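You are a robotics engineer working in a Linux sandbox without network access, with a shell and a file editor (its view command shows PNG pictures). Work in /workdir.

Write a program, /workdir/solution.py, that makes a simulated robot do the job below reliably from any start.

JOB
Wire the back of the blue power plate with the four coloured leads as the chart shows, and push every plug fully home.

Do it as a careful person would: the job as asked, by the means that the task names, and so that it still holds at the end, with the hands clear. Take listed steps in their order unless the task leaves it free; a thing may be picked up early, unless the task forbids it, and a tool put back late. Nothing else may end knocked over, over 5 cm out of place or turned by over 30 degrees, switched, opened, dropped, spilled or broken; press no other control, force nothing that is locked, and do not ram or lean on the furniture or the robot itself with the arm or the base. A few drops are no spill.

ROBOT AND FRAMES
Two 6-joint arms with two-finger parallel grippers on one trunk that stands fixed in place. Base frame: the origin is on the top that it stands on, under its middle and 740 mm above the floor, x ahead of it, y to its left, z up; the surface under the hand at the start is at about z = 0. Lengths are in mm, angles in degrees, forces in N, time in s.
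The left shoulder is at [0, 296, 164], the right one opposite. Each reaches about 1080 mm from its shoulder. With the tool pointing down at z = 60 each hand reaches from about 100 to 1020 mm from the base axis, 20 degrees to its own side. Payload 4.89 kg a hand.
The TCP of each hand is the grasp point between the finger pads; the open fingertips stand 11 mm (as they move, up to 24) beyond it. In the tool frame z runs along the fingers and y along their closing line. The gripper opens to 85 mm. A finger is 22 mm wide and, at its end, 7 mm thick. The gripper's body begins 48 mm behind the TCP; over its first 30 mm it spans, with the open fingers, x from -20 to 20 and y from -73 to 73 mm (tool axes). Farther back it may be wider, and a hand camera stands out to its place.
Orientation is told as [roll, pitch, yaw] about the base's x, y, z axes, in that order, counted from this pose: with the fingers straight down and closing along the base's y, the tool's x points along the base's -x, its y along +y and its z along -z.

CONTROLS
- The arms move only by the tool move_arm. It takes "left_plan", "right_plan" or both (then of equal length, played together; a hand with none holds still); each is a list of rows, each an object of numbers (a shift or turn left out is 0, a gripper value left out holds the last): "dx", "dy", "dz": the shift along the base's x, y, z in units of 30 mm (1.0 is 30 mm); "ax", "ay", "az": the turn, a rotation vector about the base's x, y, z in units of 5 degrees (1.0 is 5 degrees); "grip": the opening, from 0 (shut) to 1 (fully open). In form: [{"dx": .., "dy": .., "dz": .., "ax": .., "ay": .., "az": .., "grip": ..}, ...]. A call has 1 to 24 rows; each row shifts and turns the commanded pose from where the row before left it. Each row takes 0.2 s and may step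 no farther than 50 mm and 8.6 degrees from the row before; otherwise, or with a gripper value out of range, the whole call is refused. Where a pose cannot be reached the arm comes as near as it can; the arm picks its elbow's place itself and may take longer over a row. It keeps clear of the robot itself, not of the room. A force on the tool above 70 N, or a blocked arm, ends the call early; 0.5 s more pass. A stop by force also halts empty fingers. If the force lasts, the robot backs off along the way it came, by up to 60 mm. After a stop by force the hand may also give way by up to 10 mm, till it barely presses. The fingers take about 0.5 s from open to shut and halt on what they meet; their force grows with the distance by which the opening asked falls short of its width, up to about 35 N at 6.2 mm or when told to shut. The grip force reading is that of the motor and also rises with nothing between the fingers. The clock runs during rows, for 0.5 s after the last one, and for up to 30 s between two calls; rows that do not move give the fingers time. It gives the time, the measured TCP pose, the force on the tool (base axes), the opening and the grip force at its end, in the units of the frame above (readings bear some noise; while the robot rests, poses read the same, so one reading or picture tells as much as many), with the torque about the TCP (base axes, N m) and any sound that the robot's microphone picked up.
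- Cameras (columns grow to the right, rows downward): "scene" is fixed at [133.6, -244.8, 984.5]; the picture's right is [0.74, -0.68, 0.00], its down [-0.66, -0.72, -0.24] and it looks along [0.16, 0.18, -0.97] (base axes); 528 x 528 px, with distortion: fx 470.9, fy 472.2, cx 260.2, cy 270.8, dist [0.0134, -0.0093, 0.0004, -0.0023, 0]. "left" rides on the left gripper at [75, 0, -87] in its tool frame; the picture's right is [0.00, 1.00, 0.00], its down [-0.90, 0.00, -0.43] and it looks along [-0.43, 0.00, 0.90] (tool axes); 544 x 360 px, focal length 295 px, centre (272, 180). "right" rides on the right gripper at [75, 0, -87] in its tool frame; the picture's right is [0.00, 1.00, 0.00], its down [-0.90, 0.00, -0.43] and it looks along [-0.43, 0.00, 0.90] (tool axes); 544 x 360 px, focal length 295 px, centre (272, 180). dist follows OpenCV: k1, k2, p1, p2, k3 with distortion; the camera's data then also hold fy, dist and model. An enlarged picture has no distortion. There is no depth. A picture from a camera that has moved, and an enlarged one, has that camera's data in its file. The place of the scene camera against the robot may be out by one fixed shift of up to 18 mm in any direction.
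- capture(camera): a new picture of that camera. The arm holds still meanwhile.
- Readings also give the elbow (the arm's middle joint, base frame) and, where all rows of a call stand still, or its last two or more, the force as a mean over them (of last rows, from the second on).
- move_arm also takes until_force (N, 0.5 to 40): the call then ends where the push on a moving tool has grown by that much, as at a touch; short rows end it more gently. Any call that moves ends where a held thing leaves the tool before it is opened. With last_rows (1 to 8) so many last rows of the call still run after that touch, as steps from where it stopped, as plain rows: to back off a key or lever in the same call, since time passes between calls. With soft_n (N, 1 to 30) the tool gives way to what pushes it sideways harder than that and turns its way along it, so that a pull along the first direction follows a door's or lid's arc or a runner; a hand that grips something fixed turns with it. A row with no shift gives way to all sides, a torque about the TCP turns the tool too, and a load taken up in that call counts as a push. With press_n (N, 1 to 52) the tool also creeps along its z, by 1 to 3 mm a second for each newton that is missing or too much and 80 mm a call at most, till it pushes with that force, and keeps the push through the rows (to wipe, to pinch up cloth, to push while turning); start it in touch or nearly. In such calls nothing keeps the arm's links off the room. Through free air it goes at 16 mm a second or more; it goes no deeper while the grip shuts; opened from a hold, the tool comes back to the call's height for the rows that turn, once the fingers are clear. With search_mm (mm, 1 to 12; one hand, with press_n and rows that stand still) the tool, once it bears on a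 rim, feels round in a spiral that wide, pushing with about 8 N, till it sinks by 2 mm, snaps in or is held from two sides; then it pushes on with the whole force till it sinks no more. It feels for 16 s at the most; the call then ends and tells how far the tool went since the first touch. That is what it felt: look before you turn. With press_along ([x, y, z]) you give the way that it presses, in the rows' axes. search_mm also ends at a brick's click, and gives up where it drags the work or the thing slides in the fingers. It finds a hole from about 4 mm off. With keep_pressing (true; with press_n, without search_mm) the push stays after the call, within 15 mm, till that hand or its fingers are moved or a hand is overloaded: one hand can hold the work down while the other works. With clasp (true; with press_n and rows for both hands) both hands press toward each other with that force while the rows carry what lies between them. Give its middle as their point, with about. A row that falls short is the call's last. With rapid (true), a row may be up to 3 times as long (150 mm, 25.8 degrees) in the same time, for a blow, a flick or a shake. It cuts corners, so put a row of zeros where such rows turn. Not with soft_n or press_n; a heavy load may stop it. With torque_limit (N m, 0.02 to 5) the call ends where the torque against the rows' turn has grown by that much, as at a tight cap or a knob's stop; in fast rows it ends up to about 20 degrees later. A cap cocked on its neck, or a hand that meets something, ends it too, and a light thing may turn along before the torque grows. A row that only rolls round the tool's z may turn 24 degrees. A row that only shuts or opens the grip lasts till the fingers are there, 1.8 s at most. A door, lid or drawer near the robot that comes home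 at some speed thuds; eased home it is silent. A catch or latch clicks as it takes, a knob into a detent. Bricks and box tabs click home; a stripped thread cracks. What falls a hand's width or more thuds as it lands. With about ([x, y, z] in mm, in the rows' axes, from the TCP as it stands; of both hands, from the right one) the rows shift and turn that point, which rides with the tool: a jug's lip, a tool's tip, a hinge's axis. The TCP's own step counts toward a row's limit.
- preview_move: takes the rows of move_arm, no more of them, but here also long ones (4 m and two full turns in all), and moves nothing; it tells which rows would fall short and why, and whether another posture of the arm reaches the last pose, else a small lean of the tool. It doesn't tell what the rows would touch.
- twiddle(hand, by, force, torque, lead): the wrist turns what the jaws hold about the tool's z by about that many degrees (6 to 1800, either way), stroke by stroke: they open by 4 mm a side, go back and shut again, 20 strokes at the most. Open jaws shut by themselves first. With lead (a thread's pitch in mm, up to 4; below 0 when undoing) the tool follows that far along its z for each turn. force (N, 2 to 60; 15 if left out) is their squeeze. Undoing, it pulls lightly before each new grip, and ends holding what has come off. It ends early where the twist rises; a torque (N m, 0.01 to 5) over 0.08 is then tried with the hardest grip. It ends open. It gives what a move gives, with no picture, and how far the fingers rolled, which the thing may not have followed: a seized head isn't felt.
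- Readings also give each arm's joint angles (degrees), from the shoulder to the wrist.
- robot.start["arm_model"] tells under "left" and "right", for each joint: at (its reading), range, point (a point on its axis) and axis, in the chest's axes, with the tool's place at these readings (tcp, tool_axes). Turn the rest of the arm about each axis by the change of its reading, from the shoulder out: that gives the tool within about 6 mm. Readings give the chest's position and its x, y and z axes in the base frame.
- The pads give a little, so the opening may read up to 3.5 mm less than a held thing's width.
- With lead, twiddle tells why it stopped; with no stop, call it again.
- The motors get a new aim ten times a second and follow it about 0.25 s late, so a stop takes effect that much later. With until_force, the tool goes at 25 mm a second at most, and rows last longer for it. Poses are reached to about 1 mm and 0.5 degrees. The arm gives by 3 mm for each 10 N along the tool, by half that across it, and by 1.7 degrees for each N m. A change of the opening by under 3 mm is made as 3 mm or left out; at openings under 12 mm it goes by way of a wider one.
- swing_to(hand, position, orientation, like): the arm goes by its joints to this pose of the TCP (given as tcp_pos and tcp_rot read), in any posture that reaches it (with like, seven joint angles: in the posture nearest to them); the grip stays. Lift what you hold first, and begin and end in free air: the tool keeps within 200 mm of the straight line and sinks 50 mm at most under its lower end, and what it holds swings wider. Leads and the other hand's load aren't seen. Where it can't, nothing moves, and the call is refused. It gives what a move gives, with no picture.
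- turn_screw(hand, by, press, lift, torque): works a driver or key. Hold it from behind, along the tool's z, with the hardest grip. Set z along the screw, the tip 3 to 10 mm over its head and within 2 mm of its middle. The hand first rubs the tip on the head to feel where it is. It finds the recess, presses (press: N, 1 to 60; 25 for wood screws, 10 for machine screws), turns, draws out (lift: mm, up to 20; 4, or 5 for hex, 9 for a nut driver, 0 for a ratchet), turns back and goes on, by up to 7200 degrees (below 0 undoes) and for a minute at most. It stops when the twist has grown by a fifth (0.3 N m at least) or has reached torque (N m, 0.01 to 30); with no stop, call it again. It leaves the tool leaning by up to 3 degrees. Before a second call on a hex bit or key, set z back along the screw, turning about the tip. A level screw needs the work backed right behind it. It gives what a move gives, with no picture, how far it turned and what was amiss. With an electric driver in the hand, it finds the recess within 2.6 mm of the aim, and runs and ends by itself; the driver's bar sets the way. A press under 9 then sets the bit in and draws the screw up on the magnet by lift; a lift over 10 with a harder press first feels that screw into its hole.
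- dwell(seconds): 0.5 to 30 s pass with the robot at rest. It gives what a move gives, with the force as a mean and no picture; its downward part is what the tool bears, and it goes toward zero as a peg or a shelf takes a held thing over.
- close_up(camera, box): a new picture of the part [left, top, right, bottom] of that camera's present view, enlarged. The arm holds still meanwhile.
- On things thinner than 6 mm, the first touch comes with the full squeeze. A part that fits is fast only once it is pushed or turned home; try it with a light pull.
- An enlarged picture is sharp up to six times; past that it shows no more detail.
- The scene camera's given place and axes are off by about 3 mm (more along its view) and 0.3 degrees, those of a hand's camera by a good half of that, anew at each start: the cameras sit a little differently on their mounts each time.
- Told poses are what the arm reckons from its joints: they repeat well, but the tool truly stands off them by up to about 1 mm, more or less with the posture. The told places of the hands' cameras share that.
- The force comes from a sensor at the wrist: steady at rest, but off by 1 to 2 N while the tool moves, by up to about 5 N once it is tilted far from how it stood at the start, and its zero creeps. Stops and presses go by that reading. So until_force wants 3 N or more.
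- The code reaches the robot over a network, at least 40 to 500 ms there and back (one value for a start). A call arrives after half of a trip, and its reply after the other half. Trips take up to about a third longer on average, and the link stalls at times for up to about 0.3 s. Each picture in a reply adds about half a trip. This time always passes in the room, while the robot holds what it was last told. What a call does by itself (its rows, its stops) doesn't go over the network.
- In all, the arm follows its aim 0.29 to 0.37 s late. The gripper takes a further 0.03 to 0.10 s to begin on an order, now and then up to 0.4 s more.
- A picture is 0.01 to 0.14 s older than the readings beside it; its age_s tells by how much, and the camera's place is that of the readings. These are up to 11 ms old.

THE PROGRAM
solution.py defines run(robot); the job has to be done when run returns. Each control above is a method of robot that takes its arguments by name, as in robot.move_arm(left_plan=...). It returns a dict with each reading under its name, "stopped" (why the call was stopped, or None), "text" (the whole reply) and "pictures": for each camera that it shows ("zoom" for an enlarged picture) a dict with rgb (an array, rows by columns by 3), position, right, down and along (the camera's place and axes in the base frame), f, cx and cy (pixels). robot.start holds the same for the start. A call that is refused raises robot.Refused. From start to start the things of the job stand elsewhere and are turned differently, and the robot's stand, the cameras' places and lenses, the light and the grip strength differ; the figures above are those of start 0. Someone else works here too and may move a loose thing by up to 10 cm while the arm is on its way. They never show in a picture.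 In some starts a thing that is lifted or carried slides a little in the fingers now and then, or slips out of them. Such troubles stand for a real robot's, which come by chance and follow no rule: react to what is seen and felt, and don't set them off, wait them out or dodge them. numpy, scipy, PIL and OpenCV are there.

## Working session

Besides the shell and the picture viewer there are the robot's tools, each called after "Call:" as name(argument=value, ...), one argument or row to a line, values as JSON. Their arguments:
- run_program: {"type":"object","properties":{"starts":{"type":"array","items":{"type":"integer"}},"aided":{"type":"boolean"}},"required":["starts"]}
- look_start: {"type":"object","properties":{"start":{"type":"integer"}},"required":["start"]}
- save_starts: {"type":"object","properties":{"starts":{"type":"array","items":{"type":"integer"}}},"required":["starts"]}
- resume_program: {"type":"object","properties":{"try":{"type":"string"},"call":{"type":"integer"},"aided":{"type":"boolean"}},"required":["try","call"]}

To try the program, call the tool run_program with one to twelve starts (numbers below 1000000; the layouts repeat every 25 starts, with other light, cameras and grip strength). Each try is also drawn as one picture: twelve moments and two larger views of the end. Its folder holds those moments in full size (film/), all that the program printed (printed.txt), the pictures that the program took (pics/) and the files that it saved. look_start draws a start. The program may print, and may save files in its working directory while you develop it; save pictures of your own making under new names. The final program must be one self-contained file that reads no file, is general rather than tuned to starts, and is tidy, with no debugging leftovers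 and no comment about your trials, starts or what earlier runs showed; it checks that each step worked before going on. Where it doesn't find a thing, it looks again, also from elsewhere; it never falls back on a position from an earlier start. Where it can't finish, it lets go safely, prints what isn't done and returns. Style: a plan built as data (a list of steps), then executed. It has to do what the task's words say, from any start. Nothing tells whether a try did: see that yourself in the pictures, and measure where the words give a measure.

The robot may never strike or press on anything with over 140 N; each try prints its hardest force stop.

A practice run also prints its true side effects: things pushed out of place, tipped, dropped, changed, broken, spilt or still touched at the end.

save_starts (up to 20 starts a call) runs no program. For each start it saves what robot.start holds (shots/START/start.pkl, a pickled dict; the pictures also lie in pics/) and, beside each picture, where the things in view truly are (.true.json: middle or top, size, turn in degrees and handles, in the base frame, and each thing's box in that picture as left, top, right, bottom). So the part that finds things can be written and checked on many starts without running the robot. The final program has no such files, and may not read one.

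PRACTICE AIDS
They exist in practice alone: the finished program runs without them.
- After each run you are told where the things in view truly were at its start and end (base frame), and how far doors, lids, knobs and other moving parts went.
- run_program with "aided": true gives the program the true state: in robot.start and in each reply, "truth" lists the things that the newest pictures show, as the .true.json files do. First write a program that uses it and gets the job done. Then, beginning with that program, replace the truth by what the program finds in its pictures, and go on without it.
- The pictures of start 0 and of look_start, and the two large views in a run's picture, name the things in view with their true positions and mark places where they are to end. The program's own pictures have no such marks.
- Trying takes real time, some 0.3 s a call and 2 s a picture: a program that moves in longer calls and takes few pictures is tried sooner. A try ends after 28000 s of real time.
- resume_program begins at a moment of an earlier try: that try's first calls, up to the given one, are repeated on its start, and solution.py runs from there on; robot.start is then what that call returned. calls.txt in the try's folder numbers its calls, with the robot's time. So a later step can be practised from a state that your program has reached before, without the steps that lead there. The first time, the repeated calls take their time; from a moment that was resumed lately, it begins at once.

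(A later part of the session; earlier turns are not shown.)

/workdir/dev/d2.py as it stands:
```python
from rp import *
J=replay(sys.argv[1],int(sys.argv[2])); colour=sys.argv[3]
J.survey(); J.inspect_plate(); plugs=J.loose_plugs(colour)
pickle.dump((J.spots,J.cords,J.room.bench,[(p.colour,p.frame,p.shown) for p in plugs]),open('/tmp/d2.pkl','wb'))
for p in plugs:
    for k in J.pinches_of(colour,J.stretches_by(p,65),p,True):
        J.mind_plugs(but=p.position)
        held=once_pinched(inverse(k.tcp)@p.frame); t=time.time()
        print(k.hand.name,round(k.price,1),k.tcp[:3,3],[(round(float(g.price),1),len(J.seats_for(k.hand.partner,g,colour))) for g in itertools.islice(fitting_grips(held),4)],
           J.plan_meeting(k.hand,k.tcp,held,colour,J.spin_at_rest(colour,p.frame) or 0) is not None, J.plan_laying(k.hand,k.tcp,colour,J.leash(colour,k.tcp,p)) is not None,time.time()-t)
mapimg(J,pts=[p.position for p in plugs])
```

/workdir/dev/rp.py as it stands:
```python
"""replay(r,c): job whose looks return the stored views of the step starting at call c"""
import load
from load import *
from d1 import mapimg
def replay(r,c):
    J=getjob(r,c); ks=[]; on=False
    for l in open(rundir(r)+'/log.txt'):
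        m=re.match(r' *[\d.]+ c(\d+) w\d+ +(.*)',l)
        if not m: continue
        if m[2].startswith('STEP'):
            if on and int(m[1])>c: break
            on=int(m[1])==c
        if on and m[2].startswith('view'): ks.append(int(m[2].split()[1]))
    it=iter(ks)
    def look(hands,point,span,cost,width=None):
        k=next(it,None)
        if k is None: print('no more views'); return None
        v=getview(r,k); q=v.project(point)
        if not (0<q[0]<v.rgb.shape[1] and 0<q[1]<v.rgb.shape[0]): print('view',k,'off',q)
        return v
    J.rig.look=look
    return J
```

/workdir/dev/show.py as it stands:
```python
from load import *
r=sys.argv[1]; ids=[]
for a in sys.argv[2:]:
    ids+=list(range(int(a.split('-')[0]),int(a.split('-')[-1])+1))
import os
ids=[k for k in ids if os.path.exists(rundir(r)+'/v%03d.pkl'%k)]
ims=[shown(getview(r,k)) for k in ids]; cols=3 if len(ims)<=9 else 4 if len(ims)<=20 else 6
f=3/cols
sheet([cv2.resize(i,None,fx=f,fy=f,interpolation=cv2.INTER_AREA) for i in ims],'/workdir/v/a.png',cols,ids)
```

```bash
cd /workdir/dev; cat m85_bench.py; cat m81_plan.py
```

```text
# ---------------------------------------------------------------- knowing the bench

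# The wiring chart: each lead with its two terminals.
WIRING = {"yellow": ("switch OUT", "socket L"), "black": ("inlet N", "socket N"),
          "red": ("inlet L", "switch IN"), "green": ("inlet E", "socket E")}
SLACK = 150.0               # how much longer a lead is than the way between its terminals
HANGING = 110.0             # how high the low end of a lead is carried


def lead_length(colour):
    return distance(*(TERMINALS[name] for name in WIRING[colour])) + SLACK


class Bench:
    """What is known of the bench, and the looks that find it out."""

    def __init__(self, robot):
        self.rig = Rig(robot)
        self.room, self.hands = self.rig.room, self.rig.hands
        self.plate = self.chart = None
        self.fixtures = []          # boxes around the plate and the wooden blocks
        self.seated = {}            # terminal: the pose of the plug in it
        self.spots = {}             # colour: places that may hold a loose plug, the likeliest first
        self.mistaken = []          # (colour, place) where a closer look showed no plug
        self.cords = {colour: np.zeros((0, 3)) for colour in WIRING}

    def free_terminals(self, colour):
        return [name for name in WIRING[colour] if name not in self.seated]

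    def anchor(self, colour):
        """The pose of a lead's plug that is in a terminal, or None."""
        return next((self.seated[name] for name in WIRING[colour] if name in self.seated), None)

    def locate_plate(self):
        shot = self.rig.robot.start["pictures"]["scene"]
        guess = blue_middle(View(shot["rgb"], camera_of(shot), shot["f"], (shot["cx"], shot["cy"])))
        for point in ([] if guess is None else [guess]) + [np.array([350, y, SOCKET_TOP]) for y in (0, -300, 300, -600)]:
            view = self.rig.look(self.hands, point, 420, lambda ray, yaw: angle_between(ray, -UP) / 10 + abs(yaw) / 60)
            self.plate = None if view is None else find_plate(view, point)
            if self.plate is not None:
                behind = apply(inverse(self.plate), self.room.cells)[..., 1]
                self.room.ground = np.clip((behind - 110) * CHART_SLOPE, LOW, TALL)
                right = self.hands[1]
                self.room.set_rest(right, np.clip(bearing(self.plate[:3, 3] - right.arm.base) - 130, -150, -80))
                return
        raise Setback("the plate is not in sight")

    def calibrate_hand(self, hand):
        views = []

        def cost(ray, yaw):
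            return abs(angle_between(ray, -UP) - (28 if views else 0)) / 12 + sum(
                max(0, 90 - abs(wrap(yaw - bearing(view.camera[:, 1])))) / 20
                + max(0, 30 - angle_between(ray, view.camera[:3, 2])) / 10 for view in views)

        for _ in range(4):
            views += filter(None, [self.rig.look([hand], apply(self.plate, SOCKET_TOP * UP), 260, cost, 230)])
        hand.trim, plate = calibrate(views, self.plate)
        hand.cast = bench_cast(views, plate)
        if hand is self.hands[1]:
            hand.offset = pose(apply(self.plate, SOCKET_TOP * UP) - apply(plate, SOCKET_TOP * UP))
            hand.aim = hand.offset @ hand.aim
        else:
            self.plate = plate
        note("hand", hand.name, "plate", plate[:3, 3], bearing(plate[:, 0]), "offset", hand.offset[:3, 3], "cast", hand.cast)  #D

    def overview(self):
        def cost(ray, yaw):
            return angle_between(ray, -UP) / 8 + abs(wrap(2 * (yaw - bearing(self.plate[:, 1])))) / 80

        points = [apply(self.plate, (u, v, 0)) for u, v in ((230, 90), (230, -80), (0, -80), (-230, -80), (-230, 90), (0, 90))]
        views = list(filter(None, [self.rig.look(self.hands, point, 420, cost) for point in points]))
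        if len(views) < 3:
            raise Setback("the bench cannot be viewed")
        return views

    def map_bench(self):
        views = self.overview()
        self.chart = find_chart(views, self.plate)
        self.fixtures = [(self.plate, *box) for box in PLATE_BOXES] + [(find_block(views, self.plate, end), *BLOCK) for end in (-1, 1)]
        self.room.set_bench(bench_heights(self.room.cells, views, self.plate, self.chart), self.fixtures)
        dump("bench", (self.plate, self.chart, self.room.bench.astype(np.float16)))  #D

    def mind_plugs(self, but=None):
        """Keep the hands clear of all plugs but the one at this place."""
        boxes = [(frame, *box) for frame in self.seated.values() for box in PLUG_BOXES]
        boxes += [(pose(spot), (-10, -10, 0), (10, 10, 6))
                  for colour, spots in self.spots.items() for spot in spots[:len(self.free_terminals(colour))]]
        self.room.set_things([box for box in boxes if but is None or distance(box[0][:3, 3], but) > 12])

    def doubt(self, colour, spot):
        """How unlikely it is that a patch of this colour at this place is a plug."""
        reach = distance(spot, self.plate[:3, 3])
        return (0.3 * sum(name == colour and distance(spot, place) < 15 for name, place in self.mistaken)
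                + 0.4 * (self.room.height(spot, self.room.bench) > (spot[2] + 4 if reach < 280 else 20))
                + 0.5 * ramp(reach, 340, 500) + 0.2 * ramp(spot[2] - self.room.height(spot, self.room.bench), 20, 50))

    def survey(self):
        views = self.overview()
        self.note_cords(views, self.plate[:3, 3], np.inf)
        for colour, terminals in WIRING.items():
            anchors = [self.seated[name][:3, 3] for name in terminals if name in self.seated]
            spots = [(share - self.doubt(colour, spot), spot)
                     for spot, share in plug_spots(without_lookalikes(views, colour, self.plate, self.chart), colour)
                     if all(distance(spot, frame[:3, 3]) > 16 for frame in self.seated.values())
                     and all(distance(spot, anchor) < lead_length(colour) + 30 for anchor in anchors)]
            spots.sort(key=lambda option: -option[0])
            self.spots[colour] = [spot for share, spot in spots if share > 0.25 and len(anchors) < 2]
            note("spots", colour, [(*np.round(apply(inverse(self.plate), p)).astype(int).tolist(), round(float(s), 2)) for s, p in spots if s > 0.2][:6])  #D
        self.mind_plugs()

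    def note_cords(self, views, point, radius):
        """Bring the known cord points up to date around a point."""
        for colour, known in self.cords.items():
            seen = cord_points(without_lookalikes(views, colour, self.plate, self.chart), colour, self.plate)
            stale = (np.linalg.norm((known - point)[:, :2], axis=1) < radius) | (cdist(known, seen).min(axis=1, initial=99) < 4)
            self.cords[colour] = np.vstack([known[~stale], seen])

    def cords_of(self, colours, clear_of=()):
        """The known points on these leads, but for those on the plugs with these poses."""
        points = np.vstack([self.cords[colour] for colour in colours])
        for frame in clear_of:
            local = apply(inverse(frame), points)
            points = points[np.any(np.abs(local - (0, 2.5, 0)) > BODY + (2, 4.5, 1), axis=1) & (gap_to_segment(local, 0 * PIN_TIP, PIN_TIP) > 2.5)]
        return points

    def other_cords(self, colour):
        return self.cords_of([other for other in WIRING if other != colour], self.seated.values())

    def look_for_plug(self, colour, spot, width):
        """The best fit of a loose plug in new pictures of this width around a place, or None; and the pictures."""
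        views = self.rig.look_around(self.hands, spot, 240, width)
        plain = without_lookalikes(views, colour, self.plate, self.chart)
        for view, frame in itertools.product(plain, self.seated.values()):
            view.hide(apply(frame, box_corners(*PLUG_BOXES[0])))
        plug = fit_plug(views, colour, spot, plain) if len(views) > 1 else None
        trace_plug("examine", plug, views, self.plate)  #D
        loose = plug and all(distance(plug.position, frame[:3, 3]) > 11 for frame in self.seated.values())
        return plug if loose else None, views

    def examine(self, colour, spot):
        """The plug at about this place, from a close look and if in doubt a closer one; None if there is none."""
        plug, views = self.look_for_plug(colour, spot, 160)
        if len(views) > 1:
            self.note_cords(views, spot, 80)
        if plug and 0.42 < plug.score < 0.65:
            plug = max(filter(None, [plug, self.look_for_plug(colour, plug.position, 75)[0]]), key=lambda fit: fit.score)
        if plug and plug.score > 0.7:
            self.room.set_bench(self.room.without_patch(plug.position), self.fixtures)
            self.mind_plugs()
        return plug if plug and plug.score > 0.55 else None

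    def loose_plugs(self, colour):
        """The loose plugs of a lead that are in sight."""
        plugs, count = [], len(self.free_terminals(colour))
        for spot in self.spots[colour][:count + 2]:
            if len(plugs) < count and all(distance(spot, plug.position) > 14 for plug in plugs):
                plug = self.examine(colour, spot)
                if plug is None:
                    self.mistaken.append((colour, spot))
                elif all(distance(plug.position, other.position) > 8 for other in plugs):
                    plugs.append(plug)
        self.spots[colour] = [plug.position for plug in plugs]
        return plugs

    def inspect_plate(self):
        """See where the cords run over the plate, and forget those plugs that have left their terminals."""
        middle = apply(self.plate, SOCKET_TOP * UP)
        views = self.rig.look_around(self.hands, middle, 320, 250)
        if len(views) < 2:
            raise Setback("the plate cannot be viewed")
        self.note_cords(views, middle, 135)
        self.forget_bare(views)

    def forget_bare(self, views):
        for name in list(self.seated):
            if any(terminal_pixel(view, self.plate, TERMINALS[name], 2) is not None for view in views):
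                note("LOST", name)  #D
                del self.seated[name]

    def looks_home(self, colour, terminal):
        """Whether a close look shows a plug down on its terminal and upright. Also notes which way it has swivelled."""
        middle = self.seated[terminal][:3, 3]
        views = self.rig.look_around(self.hands, middle, 240, 80)
        self.forget_bare(views)
        if len(views) < 2 or terminal not in self.seated:
            raise Setback("the plug is not to be seen in its terminal")
        plug = max((track_plug(views, colour, seat_frame(self.plate, terminal, angle), (0.03, 30.0)) for angle in range(0, 360, 30)),
                   key=lambda fit: fit.score)
        trace_plug("seated", plug, views, self.plate, self.seated[terminal])  #D
        if plug.score > 0.5:
            self.seated[terminal] = seat_frame(self.plate, terminal, bearing((inverse(self.plate) @ plug.frame)[:, 1]))
        self.note_cords(views, middle, 40)
        return plug.position[2] < middle[2] + 0.8 and (plug.score < 0.5 or angle_between(plug.frame[:3, 0], -UP) < 4.5)


# ---------------------------------------------------------------- ways to hold and carry a lead
# One hand, the giver, pinches a plug's pin, or the cord beside it, and holds the plug out.
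# The other, the taker, grips the plug from behind by its broad faces and puts it into its terminal.

Grip = namedtuple("Grip", "price tool")                         # tool: the tool's pose in the plug's frame
Pinch = namedtuple("Pinch", "price hand tcp opening")
Stretch = namedtuple("Stretch", "price line shifts depth spared")   # a pin or piece of cord to pinch, and points not to touch
Meeting = namedtuple("Meeting", "price grip frame spin path")   # the plug's pose and spin there, and the giver's way
Seat = namedtuple("Seat", "price terminal frame yaw spin")      # the plug's pose, the taker's yaw and the spin due
CORD_WIDTH, PLUG_WIDTH = 4.0, 2 * BODY[2]
GRIP_OPENING, RELEASE_OPENING = 23.0, 19.0
HANDOVER_MOMENTS = ([(CORD_WIDTH, 0, GRIP_OPENING, back) for back in (0, 15, 35)]       # each hand's opening and way back
                    + [(RELEASE_OPENING, back, PLUG_WIDTH, 0) for back in (0, 20, 45)])
PINCH_SETTINGS = ((22.0, 0, 0), (14.0, 0, 0.8), (14.0, 2.5, 1.5), (14.0, -2.5, 1.5))     # opening, shift aside, price
STANDOFF = 50.0             # how far the fingers come and go along their own length
HOVER = 26.0                # how far over its seat a plug is checked before it goes in
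SKIM = 11.3                 # how far over its seat a plug's pin just clears the terminal
REMEDIES = ["unwind", "sweep out", "unwind", "sweep across", "sweep out"]       # for a cord under a plug, in this order
TUG_SLANTS = 2 * (70, -70, 70, -70, 35, -35, 0)      # the ways to pull a caught lead, from square to the plate's side
PUSH_SHIFTS = [(0, (0, 0, 0)), (1.5, (9, 0, 0)), (1.5, (-9, 0, 0)), (2, (0, 5, 0)), (2, (0, -5, 0))]       # price, fingers off centre
PLUG_BOXES = [(-BODY - 1, BODY + 1), ((BOOT_X - 3, 7, -3.5), (BOOT_X + 3, 15, 3.5))]
PLUG_CORE = box_skin(1.5 - BODY, BODY - 1.5, 4)
PIN_LINE = np.outer(np.linspace(11, 18, 8), (1, 0, 0))


def list_grips():
    grips = []
    for slant, edge, side in itertools.product(range(-30, 61, 15), (5, 8, 11), (-1, 1)):
        along, across = heading(slant), heading(slant + 90)
        tip = np.array([3.5, edge, 0]) - 11 * np.abs(across)
        grips.append(Grip((slant / 35) ** 2 + (11 - edge) / 10,
                          pose(tip - finger_reach(PLUG_WIDTH) * along, axes_from(along, side * across))))
    return grips


GRIPS = list_grips()


def fitting_grips(held):
    """The grips that keep clear of a giver who holds the plug at this pose (in its tool frame), the best first."""
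    def tightness(tool):
        gap = np.inf
        for giver, back, taker, behind in HANDOVER_MOMENTS:
            gap = min(gap, gap_to_hand(inverse(held @ tool @ pose(-behind * UP)) @ pose(-back * UP), giver, hand_skin(round(taker))))
            if gap < 1:
                return np.inf
        return 2 * ramp(gap, 5, 1)

    known = []
    for price, tool in by_price(GRIPS, tightness):
        if not any(np.allclose(tool[:3, :3], axes) for axes in known):
            known.append(tool[:3, :3])
            yield Grip(price, tool)


def pinch_poses(room, stretch):
    """Ways (price, tool pose, opening) to put the fingertips around a stretch, with the tool's x along it."""
    middle, along = stretch.line.mean(axis=0), unit(stretch.line[-1] - stretch.line[0])
    square = axes_from(along, -UP + 1e-6)[:, ::-1] * [1, -1, 1]
    for roll, pitch, skew in itertools.product(range(-180, 180, 15), range(-60, 61, 15), (0, -15, 15)):
        axes = square @ turn([roll, 0, 0]) @ turn([0, pitch, 0]) @ turn(skew * UP)
        price = stretch.price + 6 * (1 + axes[2, 2]) + (pitch / 40) ** 2 + abs(skew) / 15
        for (opening, aside, extra), shift in itertools.product(PINCH_SETTINGS, stretch.shifts if axes[2, 2] < -0.6 else ()):
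            tip = middle + axes @ (shift, aside, stretch.depth)
            tips = tip + lattice((-11, 0, 11), (-opening / 2 - 7, 0, opening / 2 + 7), [0]).reshape(-1, 3) @ axes.T
            tip = tip + axes[:, 2] * max(0, (room.height(tips) - tips[:, 2]).max()) / axes[2, 2]
            x, y, z = ((stretch.line - tip) @ axes).T
            hold = ramp(-z, 0.5, 4) @ (np.abs(x) < 11)
            if hold > 1.5 and np.abs(y).max() < opening / 2 - 3:
                yield price + extra + 4 * ramp(hold, 5.5, 1.5), pose(tip - finger_reach(opening) * axes[:, 2], axes), opening


def cord_stretch(price, line, others):
    bend = gap_to_segment(line, line[0], line[-1]).max()
    return Stretch(price + bend / 2, line, (0,), 8, others[cdist(others, line).min(axis=1) > 5])


def list_pinches(room, hands, stretches, cost, plug=None):
    """The best clear pinch of one of these stretches for each hand and side of its camera.

    cost(tcp, opening) rates what else is in the way. If a plug is given, the other hand should be able to get at it.
    """
    def surcharge(hand, tcp, opening, spared):
        price = cord_price(tcp, opening, spared) + cost(tcp, opening)
        for place in (shifted(tcp, 1.5 * UP), tcp @ pose(-STANDOFF * UP)):
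            price = price + room.strain(hand, place, opening) / 2 if price < 12 else np.inf
        if price < np.inf:
            skin = apply(shifted(tcp, 1.5 * UP), hand_skin(round(opening)))
            price += min(2, sum(np.any(skin[:, 2] < room.height(skin + 2 * heading(a))) for a in range(0, 360, 90)))
            if plug is not None:
                price += min(next(fitting_grips(once_pinched(inverse(tcp) @ plug.frame)), Grip(5, None)).price, 5)
        return price

    ways, pinches = [(*way, stretch.spared) for stretch in stretches for way in pinch_poses(room, stretch)], []
    for hand, flip in itertools.product(hands, (0, 180)):
        flipped = pose(axes=turn(flip * UP))
        options = [(price + (flip == 0), hand, tcp @ flipped, *rest) for price, tcp, *rest in ways]
        pinches += [Pinch(*best[:4]) for best in itertools.islice(by_price(options, surcharge, 0.3), 1)]
    return pinches


def leaning(hand, point, lean, yaw):
    """Tool axes for a hand whose fingers lean away from its arm's base, toward a point."""
    return turn(lean * unit(np.cross(point - hand.arm.base, UP))) @ turn(yaw * UP) @ TOOL_DOWN


def held_by_pin(held):
    return bool(np.all(np.abs(apply(held, PIN_LINE[-2]) - 12 * UP) < (11, 4, 12)))


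def once_pinched(held):
    """How a plug at this pose in the tool frame sits once the fingers have shut: a pin comes to lie flat between them."""
    if not held_by_pin(held):
        return held
    middle = apply(held, PIN_LINE.mean(axis=0))
    return shifted(turned_about(held, middle, turn_onto(held[:3, 0], held[:3, 0] * [1, 0, 1])), middle * [0, -1, 0])


def seat_frame(plate, terminal, angle):
    """The pose of a plug that is home in a terminal, with its boot at this angle to the plate's length."""
    return plate @ pose(TERMINALS[terminal] + BODY[0] * UP, np.column_stack([-UP, heading(angle), heading(angle - 90)]))


def crowding(terminal, angle, taken):
    """A price for a cord that leaves a terminal at this angle to the plate's length, toward others and above all free ones."""
    hole = TERMINALS[terminal]
    return sum(ramp(gap_to_segment(other, hole, hole + 55 * heading(angle)), 30, 8) * (2 if name in taken else 5)
               for name, other in TERMINALS.items() if name != terminal)


def list_seats(plate, terminal, taken):
    """The poses for a plug in a terminal, each with a price that is low where the cord leads away from the others."""
    return [(crowding(terminal, angle, taken) + 2 * (1 - heading(angle)[1] * cord_side(terminal)), seat_frame(plate, terminal, angle))
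            for angle in range(0, 360, 15)]


def cord_side(terminal):
    """On which side of the plate the slack of a terminal's lead is to lie."""
    return -1 if TERMINALS[terminal][1] < 0 else 1


def spin_of(frame):
    """How far a plug is turned about its cord, if that bends down from the boot and hangs."""
    return bearing(turn_onto(frame[:3, 1], -UP) @ frame[:3, 0])


def spin_in_hand(tcp, frame):
    return spin_of(upright(tcp) @ inverse(tcp) @ frame)


def easy_spin(frame, anchor):
    """The spin, whole turns included, with which a plug at this pose least twists the cord to a plug at that pose."""
    spin = bearing(anchor[:, 1])
    for angle in (bearing(frame[:, 3] - anchor[:, 3]), bearing(-frame[:, 1]), spin_of(frame)):
        spin = nearest_turn(angle, spin)
    return spin


def turning_price(seat, yaw, spin):
    """The price for a hand at this yaw to turn a plug with this spin to a seat. A twisted cord curls under its plugs."""
    twist = 0 if seat.spin is None else spin + seat.yaw - yaw - seat.spin
    return abs(seat.yaw - yaw) / 150 + min(8, max(0, abs(twist) - 130) / 12)


def meeting_turns(start, taker):
    """Turns (price, rotation) that bring a giver at this pose and a taker at that pose to share the lean between them."""
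    between = np.degrees(Rotation.from_matrix(turn_onto(start[:3, 2], taker[:3, 2])).as_rotvec())
    for share, sway, swing in itertools.product((0.5, 0.35, 0.65), (0, -0.35, 0.35), range(-180, 180, 20)):
        down = turn(share * between) @ start[:3, 2] + sway * unit(between)
        yield 3 * abs(share - 0.5) + 2 * abs(sway) + abs(swing) / 150, turn(swing * UP) @ turn_onto(down, -UP)


def carry_path(room, hand, start, end, width, detours=((),)):
    """A low, clear path for a hand with a lead, by way of the first of the detours that works; or None."""
    shortest = wrap(bearing(upright(end)[:, 0]) - bearing(upright(start)[:, 0]))
    for swing, detour, level, part in itertools.product((shortest, shortest - np.copysign(360, shortest)), detours,
                                                        (CRUISE, 125, 190), (0, 1)):
        rise, sink = ([tcp, raised(tcp, min(level, max(tcp[2, 3] + 25, 115))), raised(blend(tcp, upright(tcp), part), level)]
                      for tcp in (start, end))
        stops = np.array([rise[2][:3, 3], *([x, y, max(z, level)] for x, y, z in detour), sink[2][:3, 3]])
        run = np.cumsum(np.append(0, np.linalg.norm(np.diff(stops, axis=0), axis=1) + 1))
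        unswung = pose(axes=turn(-swing * UP)) @ sink[2]
        across = [pose([np.interp(at, run / run[-1], stops[:, k]) for k in range(3)],
                       turn(swing * at * UP) @ blend(rise[2], unswung, at)[:3, :3])
                  for at in np.unique(np.append(run[1:] / run[-1], (0.2, 0.4, 0.6, 0.8)))]
        path = rise[:2] + across + sink[::-1]
        if room.passable(hand, path, width):
            return without_repeats(path)
    return None
```

```bash
cd /workdir/dev; python3 lg.py 026_start159 -q | head -150
```

```text
026_start159 c51 YELLOW1: ex24:0.81(306,-67,6) ex27:0.71(275,33,6) {R p1.4 [276 33] PIN24 t2 m2.9 [-150 0] s0} <c103 rce': 7 22.0  2 : changed> o4.0 <c105 rce': 9 4.0 the right upper arm leant on something, up to 9 N  8 : changed> <c106  4.0 the right upper arm leant on something, up to 8 N> !c107 tug 70 1 [-170. 143. 174.] [-170. 143. 174.] !c108 tug -70 2 [331. 143. 174.] [331. 143. 174.] P(40,100) !c110 laid right [200. 115. 40.] 4.0 !c112 the lead is caught 
c304 BLACK1: ex81:0.74(-36,-193,4) ex84:0.75(19,-196,6) {L p0.7 [-36 -193] PIN22 t2 m3.0 [-150 0] s0} <c357 rce': 7 22.3  3 : changed> o4.0(dz1) <c359 rce': 9 0.0  2 : the held thing left the tool> !c359 laid left [-22. -174. 73.] 0.0 !c361 the lead slipped out of the fingers 
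c555 RED1: ex138:0.72(-127,-91,5) ex141:0.70(-282,8,5) {L p4.7 [-282 9] cord19 t11 m3.8 [-150 0] s15} <c608 rce': 7 22.3  3 : changed> o1.6 held145:0.74[-2,0,1,-1,-14,-11] P(40,100) s15 inletL75 ins(-2,2,3)S pr-0.3(+5.1) 
c652 RED2: ex161:0.75(21,127,7) {L p1.5 [-41 99] TUG0 t8 LAY} o1.6 !c708 laid left [-80. 100. 40.] 1.2 
c710 RED2: ex176:0.72(-30,112,6) !c757 the fingers cannot get at the lead 
c757 RED2: ex191:0.71(-30,111,6) !c802 the fingers cannot get at the lead 
c802 RED2: ex206:0.73(-30,111,6) !c847 the fingers cannot get at the lead 
c847 RED2: ex221:0.72(-30,111,6) !c892 the fingers cannot get at the lead  pr-0.5  ex236:0.73(-30,111,6) !c942 the fingers cannot get at the lead  ex251:0.74(-30,111,6) !c987 the fingers cannot get at the lead  ex266:0.75(-30,111,6) !c1032 the fingers cannot get at the lead 
c1258 RED2: ex328:0.73(-30,111,6) !c1303 the fingers cannot get at the lead 
c1303 RED2: ex343:0.71(-30,111,6) !c1348 the fingers cannot get at the lead 
c1348 RED2: ex358:0.75(-30,112,6) !c1393 the fingers cannot get at the lead 
c1393 RED2: ex373:0.73(-30,111,6) !c1438 the fingers cannot get at the lead 
c1438 RED2: ex388:0.73(-30,111,7) !c1483 the fingers cannot get at the lead  pr-0.5  ex403:0.70(-30,111,6) !c1533 the fingers cannot get at the lead  ex418:0.71(-30,112,6) !c1578 the fingers cannot get at the lead  ex433:0.71(-30,111,6) !c1623 the fingers cannot get at the lead 
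c1632 RED2: ex451:0.72(-30,111,6) !c1677 the fingers cannot get at the lead 
c1677 RED2: ex466:0.75(-30,112,6) !c1722 the fingers cannot get at the lead 
c1722 RED2: ex481:0.73(-30,111,7) !c1767 the fingers cannot get at the lead 
c1767 RED2: ex496:0.73(-30,111,7) !c1812 the fingers cannot get at the lead 
c1812 RED2: ex511:0.72(-30,112,6) !c1857 the fingers cannot get at the lead  ex526:0.73(-30,111,6) !c1902 the fingers cannot get at the lead  ex541:0.72(-30,111,6) !c1947 the fingers cannot get at the lead  ex556:0.73(-30,111,6) !c1992 the fingers cannot get at the lead 
```

```bash
cd /workdir/dev; python3 lg.py 026_start159 555 760 | cut -c1-600 | head -60; time python3 d2.py 026_start159 710 red; cp ../v/a.png ../v/b.png; python3 show.py 026_start159 165-181
```

```text
026_start159 pr-0.8 
c555 RED1: ex138:0.72(-127,-91,5) ex141:0.70(-282,8,5) {L p4.7 [-282 9] cord19 t11 m3.8 [-150 0] s15} <c608 rce': 7 22.3  3 : changed> o1.6 held145:0.74[-2,0,1,-1,-14,-11] P(40,100) s15 inletL75 ins(-2,2,3)S pr-0.3(+5.1) 
c652 RED2: ex161:0.75(21,127,7) {L p1.5 [-41 99] TUG0 t8 LAY} o1.6 !c708 laid left [-80. 100. 40.] 1.2 
c710 RED2: ex176:0.72(-30,112,6) !c757 the fingers cannot get at the lead 
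c757 RED2:
spots yellow [(34, -65, 29, 0.27)]
spots black [(-102, 42, 61, 0.67), (1, -30, 59, 0.5), (-17, -34, 50, 0.4), (71, -34, 53, 0.33), (-111, 36, 77, 0.32), (13, -35, 79, 0.31)]
spots red [(-32, 113, 5, 0.75)]
spots green [(-82, -227, 9, 0.75), (-254, -197, 6, 0.67)]
real	0m3.740s
user	0m3.681s
sys	0m0.171s
```

View /workdir/v/a.png

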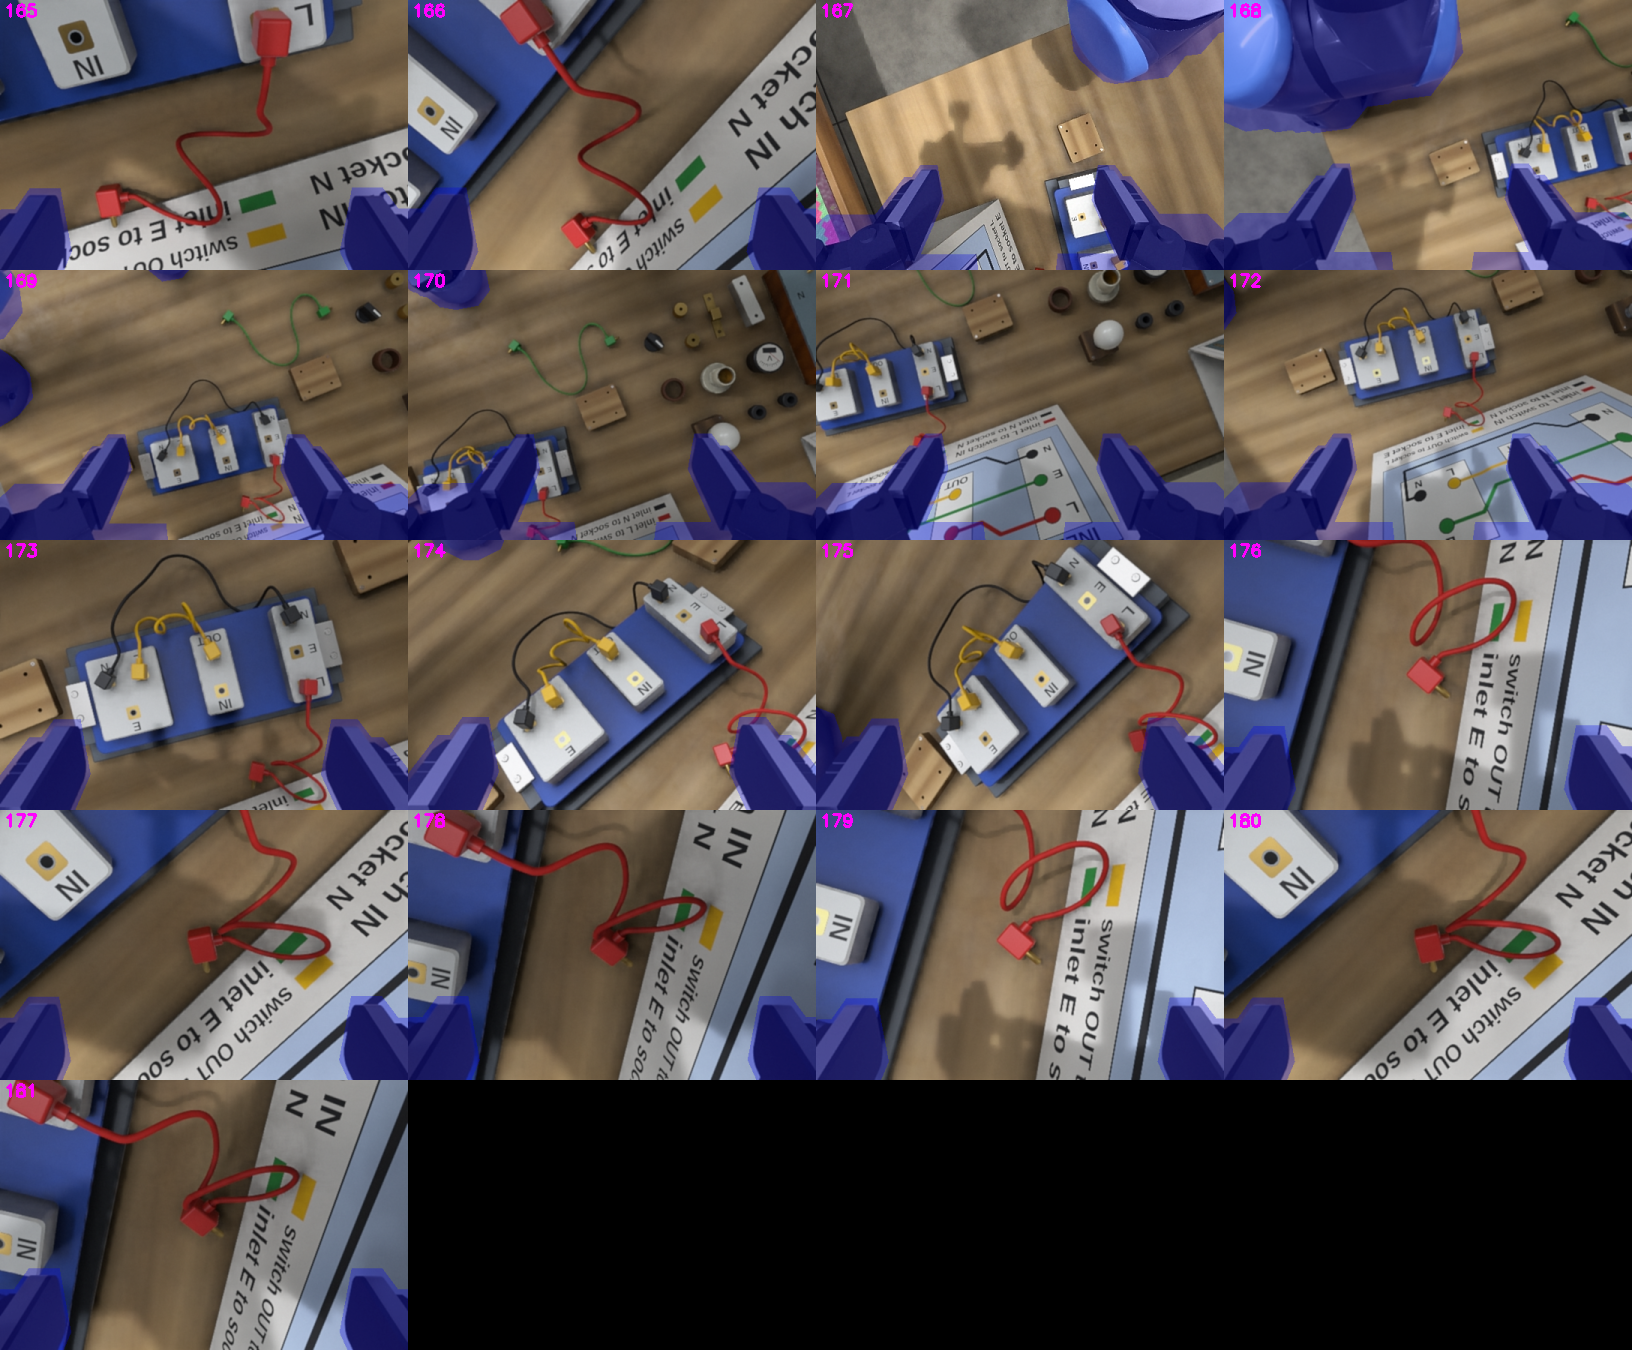

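View /workdir/v/b.png

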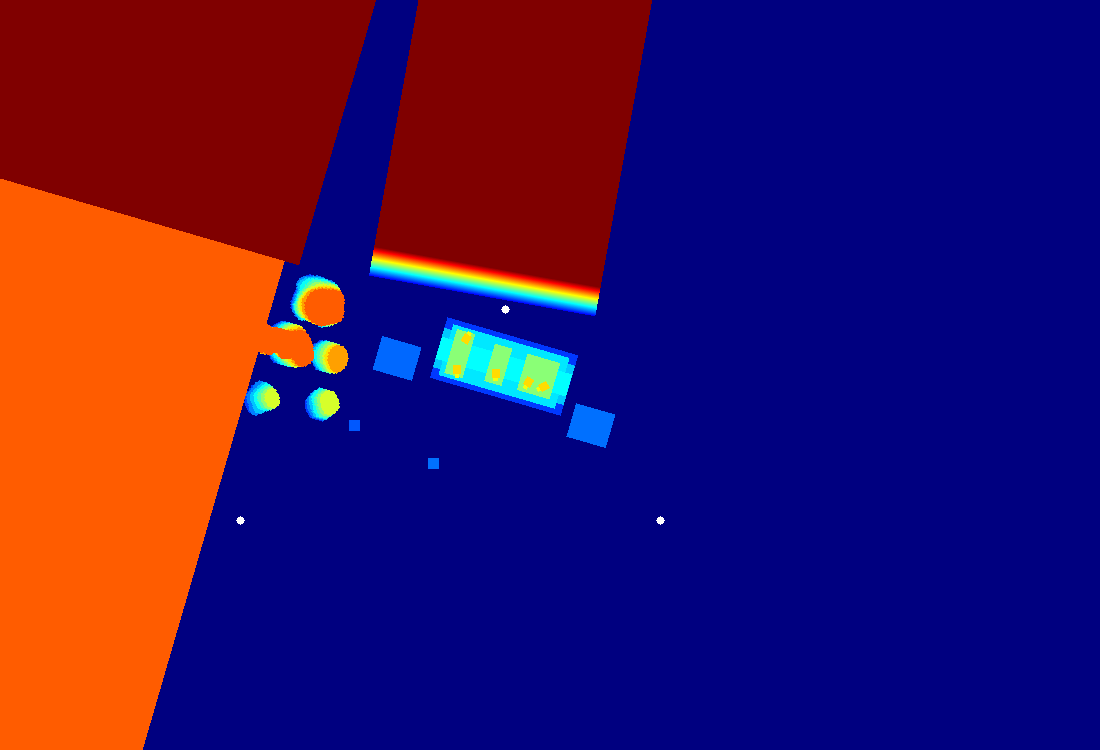

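```bash
cd /workdir/dev; cat m5_hand.py
```

```text
# ---------------------------------------------------------------- hands

OPEN = 85.0
FIELD_CORNER, FIELD_SIZE = (-105, -125, -175), (260, 251, 240)      # a box that holds the whole hand, in its tool frame


class Setback(Exception):
    """A step did not work out."""


def finger_reach(opening):
    """How far the fingertips stand beyond the TCP."""
    return 24.0 - 57.0 + np.sqrt(57.0 ** 2 - (opening / 2 - 5.6) ** 2)


def finger_boxes(opening):
    """Boxes around the finger on the tool's +y side, from the pad back to the palm."""
    tip, gap = finger_reach(opening), opening / 2
    return np.array([[(-11, gap, tip - 38), (11, gap + 7.3, tip)],
                     [(-8, gap + 6, tip - 40), (8, gap + 13.5, tip - 6)],
                     [(-14, gap - 2, tip - 50), (14, gap + 26, tip - 37)],
                     [(-15, gap - 2, tip - 64), (15, gap + 38, tip - 47)],
                     [(-19, min(gap, 12), -90), (19, 62, -39 if opening < 45 else -46)],
                     [(-19, min(gap, 12), -90), (19, 74, -52)]])


@functools.cache
def hand_boxes(opening):
    """Boxes around the whole hand in the tool frame, with room to spare that grows away from the fingertips."""
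    finger = finger_boxes(opening) + np.multiply.outer((0.8, 1.2, 3, 3, 4, 4), [[-1], [1]])
    behind = [[(-64, -23, -135), (-30, 23, -73)], [(-40, -40, -130), (40, 40, -75)],
              [(35, -29, -132), (80, 29, -79)], [(80, -29, -125), (114, 29, -68)]]
    return np.vstack([finger, np.sort(finger * [1, -1, 1], axis=1), behind])


@functools.cache
def hand_skin(opening):
    return np.vstack([box_skin(low, high, 8 if high[2] > -30 else 12) for low, high in hand_boxes(opening)])


@functools.cache
def hand_field(opening):
    """The gap to the hand, up to 40 mm, at each mm of a box in its tool frame."""
    field = np.full(FIELD_SIZE, 40, np.int8)
    for box in hand_boxes(opening):
        x, y, z = (np.clip(np.maximum(low - np.arange(size), np.arange(size) - high), -40, 40).round().astype(np.int8)
                   for low, high, size in zip(*(box - FIELD_CORNER), FIELD_SIZE))
        np.minimum(field, np.maximum.outer(np.maximum.outer(x, y), z), out=field)
    return field


def gap_to_hand(tcp, opening, points):
    """How close these points come to a hand at this pose."""
    cells = np.rint(apply(inverse(tcp), points) - FIELD_CORNER).astype(int)
    return float(hand_field(round(opening)).take(np.ravel_multi_index(cells.T, FIELD_SIZE, mode="clip")).min())


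def depths_in_hand(tcp, opening, points):
    """How deep each point lies in or between the fingers at this pose, and how far back from their tips."""
    x, y, z = apply(inverse(tcp), points).T
    back = finger_reach(opening) - z
    return np.min([back, np.interp(back, (37, 47, 95, 100), (11, 19, 20, 42)) - np.abs(x),
                   opening / 2 + np.interp(back, (0, 6, 36, 38, 75), (7, 13, 14, 27, 63)) - np.abs(y)], axis=0), back


def cord_price(tcp, opening, cords):
    """A price for the cord points that lie against or between the fingers at this pose."""
    depth, back = depths_in_hand(tcp, opening, cords)
    return float(ramp(depth, -2.5, 3) @ np.interp(back, (10, 35), (0.4, 0.7)))


class Hand:
    """One arm with its gripper and camera. All hands share one dict of the latest readings."""

    def __init__(self, robot, name, readings):
        self.robot, self.name, self.readings = robot, name, readings
        self.arm = Arm(readings["arm_model"][name], np.array(readings["chest position"]))
        self.offset = np.eye(4)         # takes the poses that this arm tells into the frame that both share
        self.trim = np.eye(4)           # how the camera truly sits on its mount
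        self.cast = np.zeros(2)
        self.partner = None
        self.aim = self.tcp
        self.lens = readings["pictures"][name]
        self.mount = inverse(self.tcp) @ camera_of(self.lens)

    @property
    def tcp(self):
        axes = Rotation.from_euler("xyz", self.readings[self.name + "_tcp_rot"], degrees=True).as_matrix()
        return self.offset @ pose(self.readings[self.name + "_tcp_pos"], axes @ TOOL_DOWN)

    @property
    def joints(self):
        return np.delete(self.readings[self.name + "_joint angles"], 2)

    @property
    def opening(self):
        return self.readings[self.name + "_opening"]

    @property
    def holding(self):
        return self.opening > 0.5

    def rows(self, poses):
        return [dict(zip(("dx", "dy", "dz", "ax", "ay", "az"),
                         map(float, np.concatenate([(end[:3, 3] - start[:3, 3]) / 30, turn_between(start, end) / 5]))))
                for start, end in zip([self.aim] + poses, poses)]

    def send(self, rows, **options):
        reply = self.robot.move_arm(**{self.name + "_plan": rows}, **options)
        self.readings.update(reply)
        trace_move(self, rows, options, reply)  #D
        return reply

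    def follow(self, path, pace=1.0, opening=None, **options):
        """Move through the poses of a path. Returns whether the hand got to its end."""
        steps = subdivide([self.aim] + path, 47 * pace, 8.2 * pace) + [path[-1]]
        if pace > 1:
            options["rapid"] = True
        for first in range(0, len(steps), 24):
            poses = steps[first:first + 24]
            rows = self.rows(poses)
            if opening is not None:
                rows[0]["grip"] = opening / OPEN
            stopped = self.send(rows, **options)["stopped"]
            if stopped or distance(self.tcp[:3, 3], poses[-1][:3, 3]) > 6 * max(pace, 1):
                self.aim = self.tcp
                return False
            self.aim = poses[-1]
        return True

    def creep(self, target, force):
        """Move gently and exactly to a pose close by, unless the push on the tool grows by this force."""
        for _ in range(2):
            if not self.follow([target @ inverse(self.tcp) @ self.aim], 0.2, until_force=force):
                return False
            if distance(apply(self.tcp, 30 * UP), apply(target, 30 * UP)) < 0.6:
                break
        return True

    def press(self, force, **options):
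        """Push straight down. Returns the robot's account of what it felt."""
        reply = self.send([{"dz": 0}] * 5, press_n=force, press_along=[0, 0, -1], **options)
        self.aim = self.tcp
        return reply["text"]

    def can_reach(self, path):
        """Ask the robot itself whether the arm can go along a path."""
        picks = np.unique(np.linspace(len(path) - 1, 0, 24).round().astype(int))
        try:
            reply = self.robot.preview_move(**{self.name + "_plan": self.rows([path[k] for k in picks])})
        except self.robot.Refused:
            return False
        if "every row is in reach" not in reply["text"]: note("PREVIEW", reply["text"])  #D
        return "every row is in reach" in reply["text"]

    def grip(self, opening):
        self.send([{"grip": opening / OPEN}])
        return self.opening

    def picture(self, point=None, width=None):
        """A view from the hand's camera, enlarged to so many mm around a point if one is given."""
        if point is None:
            shot = self.robot.capture(camera=self.name)["pictures"][self.name]
        else:
            whole = View(self.lens["rgb"], self.tcp @ self.mount @ self.trim, self.lens["f"], (self.lens["cx"], self.lens["cy"]))
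            size = np.array(whole.hidden.shape[::-1], float)
            half = size / 2 * np.clip(width * whole.scale(point) / size[1], 1 / 6, 1)
            middle = np.clip(whole.project(point), half, size - half)
            box = [float(edge) for edge in (*(middle - half), *(middle + half))]
            shot = self.robot.close_up(camera=self.name, box=box)["pictures"]["zoom"]
        camera = self.offset @ camera_of(shot) @ self.trim
        view = View(shot["rgb"], camera, shot["f"], (shot["cx"] - 0.5, shot["cy"] - 0.5), self.cast)
        for (low, high), side in itertools.product(finger_boxes(self.opening), (-1, 1)):
            view.paint(view.hidden, apply(self.tcp, box_corners(low - 0.7, high + 0.7) * [1, side, 1]))
        trace_view(self, view, shot)  #D
        return view


# ---------------------------------------------------------------- keeping clear

TALL, LOW = 275.0, 85.0         # heights allowed for standing sheets and for other things on the bench
CRUISE = 150.0                  # the least height at which a hand goes from place to place
SIDE_LIMIT = 670.0              # the arms stay to the right of this y
REST_JOINTS = {"left": (-22, 8, 70, 78, 90, -22), "right": (-80, 8, 70, 78, 90, -50)}
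TRUNK = np.array([(0, 0, 20, 52), (0, 0, 60, 52), (35, 0, 100, 38), (-60, 0, 100, 45)]
                 + [(14 - 0.21 * z, 0, z, 30) for z in range(120, 1000, 40)], float)


def arm_spheres(arm, joints):
    """Spheres (x, y, z, radius) around an arm: its shoulder, its long links, its wrist and its hand."""
    tcp, (base, shoulder, elbow, forearm, wrist, knuckle, centre) = arm.links(joints)
    inward, link = unit(shoulder - base), unit(centre - knuckle)

    def tube(start, end, radius, count):
        return np.column_stack([start + np.outer(np.arange(count) / (count - 1), end - start), np.full(count, radius)])

    hand = np.array([(0, 0, 5, 25), (0, 35, -55, 38), (0, -35, -55, 38), (-10, 0, -105, 48), (79, 0, -100, 30)], float)
    hand[:, :3] = apply(tcp, hand[:, :3])
    return (np.vstack([tube(base - 130 * UP, base + 10 * UP, 68, 4), tube(base + 50 * inward, shoulder + 10 * inward, 64, 3)]),
            np.vstack([tube(shoulder, elbow, 52, 10)[2:], tube(elbow + 10 * inward, forearm, 62, 4), tube(forearm, wrist, 42, 10)[:-2]]),
            np.vstack([tube(forearm, wrist, 42, 10)[-2:], tube(wrist - 15 * inward, knuckle, 43, 5),
                       tube(knuckle - 15 * link, centre, 43, 4), tube(centre - 15 * tcp[:3, 2], centre + 100 * tcp[:3, 2], 43, 4)]),
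            hand)


Stance = namedtuple("Stance", "tcp opening shoulder links wrist palm")


def stance(hand, tcp, opening):
    return Stance(tcp, opening, *arm_spheres(hand.arm, hand.arm.joints(tcp)))


def sphere_gap(these, those):
    return (cdist(these[:, :3], those[:, :3]) - these[:, 3:] - those[:, 3]).min()


class Room:
    """The heights of the things on the bench, and the ways around them for the hand at work."""

    CELL, CORNER = 2.0, np.array([-400.0, -1300.0])

    def __init__(self, hands):
        self.cells = lattice(self.CORNER[0] + self.CELL * np.arange(750), self.CORNER[1] + self.CELL * np.arange(1100), [0])[:, :, 0]
        self.ground = np.where(self.cells[..., 0] > 380, TALL, LOW)
        self.bench = self.ground
        self.rests, self.stances = {}, {}
        for hand in hands:
            self.set_rest(hand, REST_JOINTS[hand.name][0])

    def set_rest(self, hand, swing):
        """Have a hand rest with its arm swung this far round."""
        self.rests[hand] = hand.arm.links((swing, *REST_JOINTS[hand.name][1:]))[0]
        self.stances[hand] = stance(hand, self.rests[hand], OPEN)

    @contextlib.contextmanager
    def standing(self, hand, tcp, opening):
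        """Reckon with a hand at this pose, not at rest, while its partner moves."""
        before, self.stances[hand] = self.stances[hand], stance(hand, tcp, opening)
        try:
            yield
        finally:
            self.stances[hand] = before

    def height(self, points, heights=None):
        index = np.rint((np.asarray(points)[..., :2] - self.CORNER) / self.CELL).astype(int)
        index = np.clip(index, 0, np.array(self.ground.shape) - 1)
        return (self.ground if heights is None else heights)[index[..., 0], index[..., 1]]

    def add_box(self, frame, low, high):
        corners = apply(frame, box_corners(low, high))
        outline = cv2.convexHull(np.rint(8 * (corners[:, 1::-1] - self.CORNER[::-1]) / self.CELL).astype(np.int32))
        inside = cv2.fillConvexPoly(np.zeros(self.ground.shape, np.uint8), outline, 1, shift=3) > 0
        self.ground[inside] = np.maximum(self.ground[inside], corners[:, 2].max())

    def set_bench(self, heights, boxes):
        """Set what stays where it is: a map of heights, and boxes on top of it."""
        self.bench = heights
        self.set_things(boxes)
        self.bench = self.ground

    def without_patch(self, point):
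        """The map of what stays, less the small patch of it, if any, that covers this point."""
        patches = cv2.connectedComponents((self.bench > 0).astype(np.uint8))[1]
        patch = patches == self.height(point, patches)
        return np.where(patch, 0, self.bench) if patch.sum() * self.CELL ** 2 < 7000 else self.bench

    def set_things(self, boxes):
        """Replace the loose things on the bench by these boxes."""
        self.ground = self.bench.copy()
        for box in boxes:
            self.add_box(*box)

    def margins(self, hand, joints, tcp, opening, berth):
        """By how much (mm or degrees) a posture keeps each of its limits. berth is the gap due to the other hand."""
        skin, limits, other = apply(tcp, hand_skin(round(opening))), hand.arm.limits, self.stances[hand.partner]
        yield min((joints - limits[:, 0]).min() - 6, (limits[:, 1] - joints).min() - 6,
                  joints[2] - 22, 155 - joints[2], 68 - abs(joints[4] - 90))
        yield max(-9.0, (skin[:, 2] - self.height(skin)).min())
        shoulder, links, wrist, palm = arm_spheres(hand.arm, joints)
        moving, whole = np.vstack([links, wrist]), np.vstack([links, wrist, palm])
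        shell = (moving[:, None, :3] + (moving[:, None, 3:] + 20) * BALL).reshape(-1, 3)
        yield (shell[:, 2] - self.height(shell)).min()
        yield SIDE_LIMIT - max(shell[:, 1].max(), palm[:, 1].max() + 40)
        yield min(sphere_gap(palm, np.vstack([shoulder, links])), sphere_gap(wrist, np.vstack([shoulder, links[:8]]))) - 10
        yield min(sphere_gap(palm, other.wrist), sphere_gap(wrist, np.vstack([other.wrist, other.palm]))) - 40
        yield gap_to_hand(other.tcp, other.opening, skin) - berth if sphere_gap(palm, other.palm) < 80 else 0
        yield min(sphere_gap(whole, TRUNK) - 25, sphere_gap(whole, np.vstack([other.shoulder, other.links])) - 60,
                  sphere_gap(links, np.vstack([other.wrist, other.palm])) - 60)

    def strain(self, hand, tcp, opening, berth=25):
        """A price for a pose that grows as the arm nears its limits; infinite if it cannot stand there clear of everything."""
        joints = hand.arm.joints(tcp)
        for margin in [-1] if joints is None else self.margins(hand, joints, tcp, opening, berth):
            if margin < 0:
                return np.inf
        return 2 * (ramp(joints[2], 138, 155) + ramp(joints[2], 45, 22) + ramp(abs(joints[4] - 90), 48, 68)
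                    + ramp(abs(joints[5]), 145, 170) + ramp(abs(joints[3] - 90), 70, 130) + ramp(margin, 70, 0))

    def passable(self, hand, path, opening, berth=25):
        """Whether a path is clear. If it begins too close to something, it must not come any closer."""
        last = hand.arm.joints(path[0])
        if last is None:
            return False
        least = [0 if margin >= 0 else margin - 0.5 for margin in self.margins(hand, last, path[0], opening, berth)]
        for step in subdivide(path, 22, 7):
            joints = hand.arm.joints(step)
            if joints is None or np.abs(joints - last).max() > 40:
                return False
            for k, margin in enumerate(self.margins(hand, joints, step, opening, berth)):
                if margin < least[k]:
                    return False
                least[k] = min(0, max(least[k], margin - 0.5))
            last = joints
        return True

    def body(self, hand, joints):
        """Spheres around the trunk and the arms, as far as they can block the view of a hand's camera."""
        other = self.stances[hand.partner]
        return np.vstack([TRUNK, other.shoulder, other.links, other.wrist, *arm_spheres(hand.arm, joints)[:3]])

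    def in_sight(self, hand, joints, eye, point):
        spheres = self.body(hand, joints)
        line = point + np.outer(np.linspace(0.15, 1, 30), eye - point)
        return bool(np.all(gap_to_segment(spheres[:, :3], eye, point) > spheres[:, 3] + 18) and np.all(line[:, 2] > self.height(line)))

    def exits(self, hand, tcp, opening):
        """Clear ways from a pose up to where the hand is over all cords."""
        for back, part, level in itertools.product((0, 70), (0, 1, 0.5), (CRUISE, 260, 380, 125)):
            out = tcp @ pose(-back * UP)
            high = raised(out, level)
            way = [tcp, out, raised(out, min(110, out[2, 3] + 50)), blend(high, upright(high), part)]
            if self.passable(hand, way, opening):
                yield way

    def swing(self, hand, start, end, opening):
        """The poses on a clear way over all cords with the joints turning evenly; empty if there is none."""
        path = joint_path(hand.arm, start, end)
        return path if path and min(tcp[2, 3] for tcp in path) > 120 and self.passable(hand, [start] + path, opening) else []

    def routes(self, hand, start, end, opening):
        """Clear paths between two poses: first direct ones, then ways that are grown from both ends till two meet."""
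        exits = [self.exits(hand, tcp, opening) for tcp in (start, end)]
        trees, dice = ([], []), np.random.default_rng(0)
        for side in (0, 1) * 200:
            way = next(exits[side], None)
            if way is None and trees[side]:
                way = trees[side][dice.integers(len(trees[side]))]
                tcp = hand.arm.links(hand.arm.joints(way[-1]) + dice.normal(0, (18, 10, 10, 20, 20, 30)))[0]
                leg = self.swing(hand, way[-1], shifted(tcp, 90 * UP), opening)
                way = way + leg if leg else None
            if way is not None:
                trees[side].append(way)
                for other in sorted(trees[1 - side], key=lambda other: distance(*map(hand.arm.joints, (way[-1], other[-1]))))[:2]:
                    leg = self.swing(hand, way[-1], other[-1], opening)
                    if leg:
                        yield without_repeats((way + leg + other[::-1])[::-1 if side else 1])
                        break


def joint_path(arm, start, end):
    """Poses from one pose to another with the joints turning evenly; empty if one is out of reach."""
    first, last = arm.joints(start), arm.joints(end)
    if first is None or last is None:
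        return []
    count = 1 + int(np.abs(last - first).max() / 14)
    return [arm.links(first + (last - first) * (k + 1) / count)[0] for k in range(count)]


def without_repeats(path):
    return [end for start, end in zip(path, path[1:]) if not np.allclose(start, end, atol=1e-3)] or path[-1:]
```

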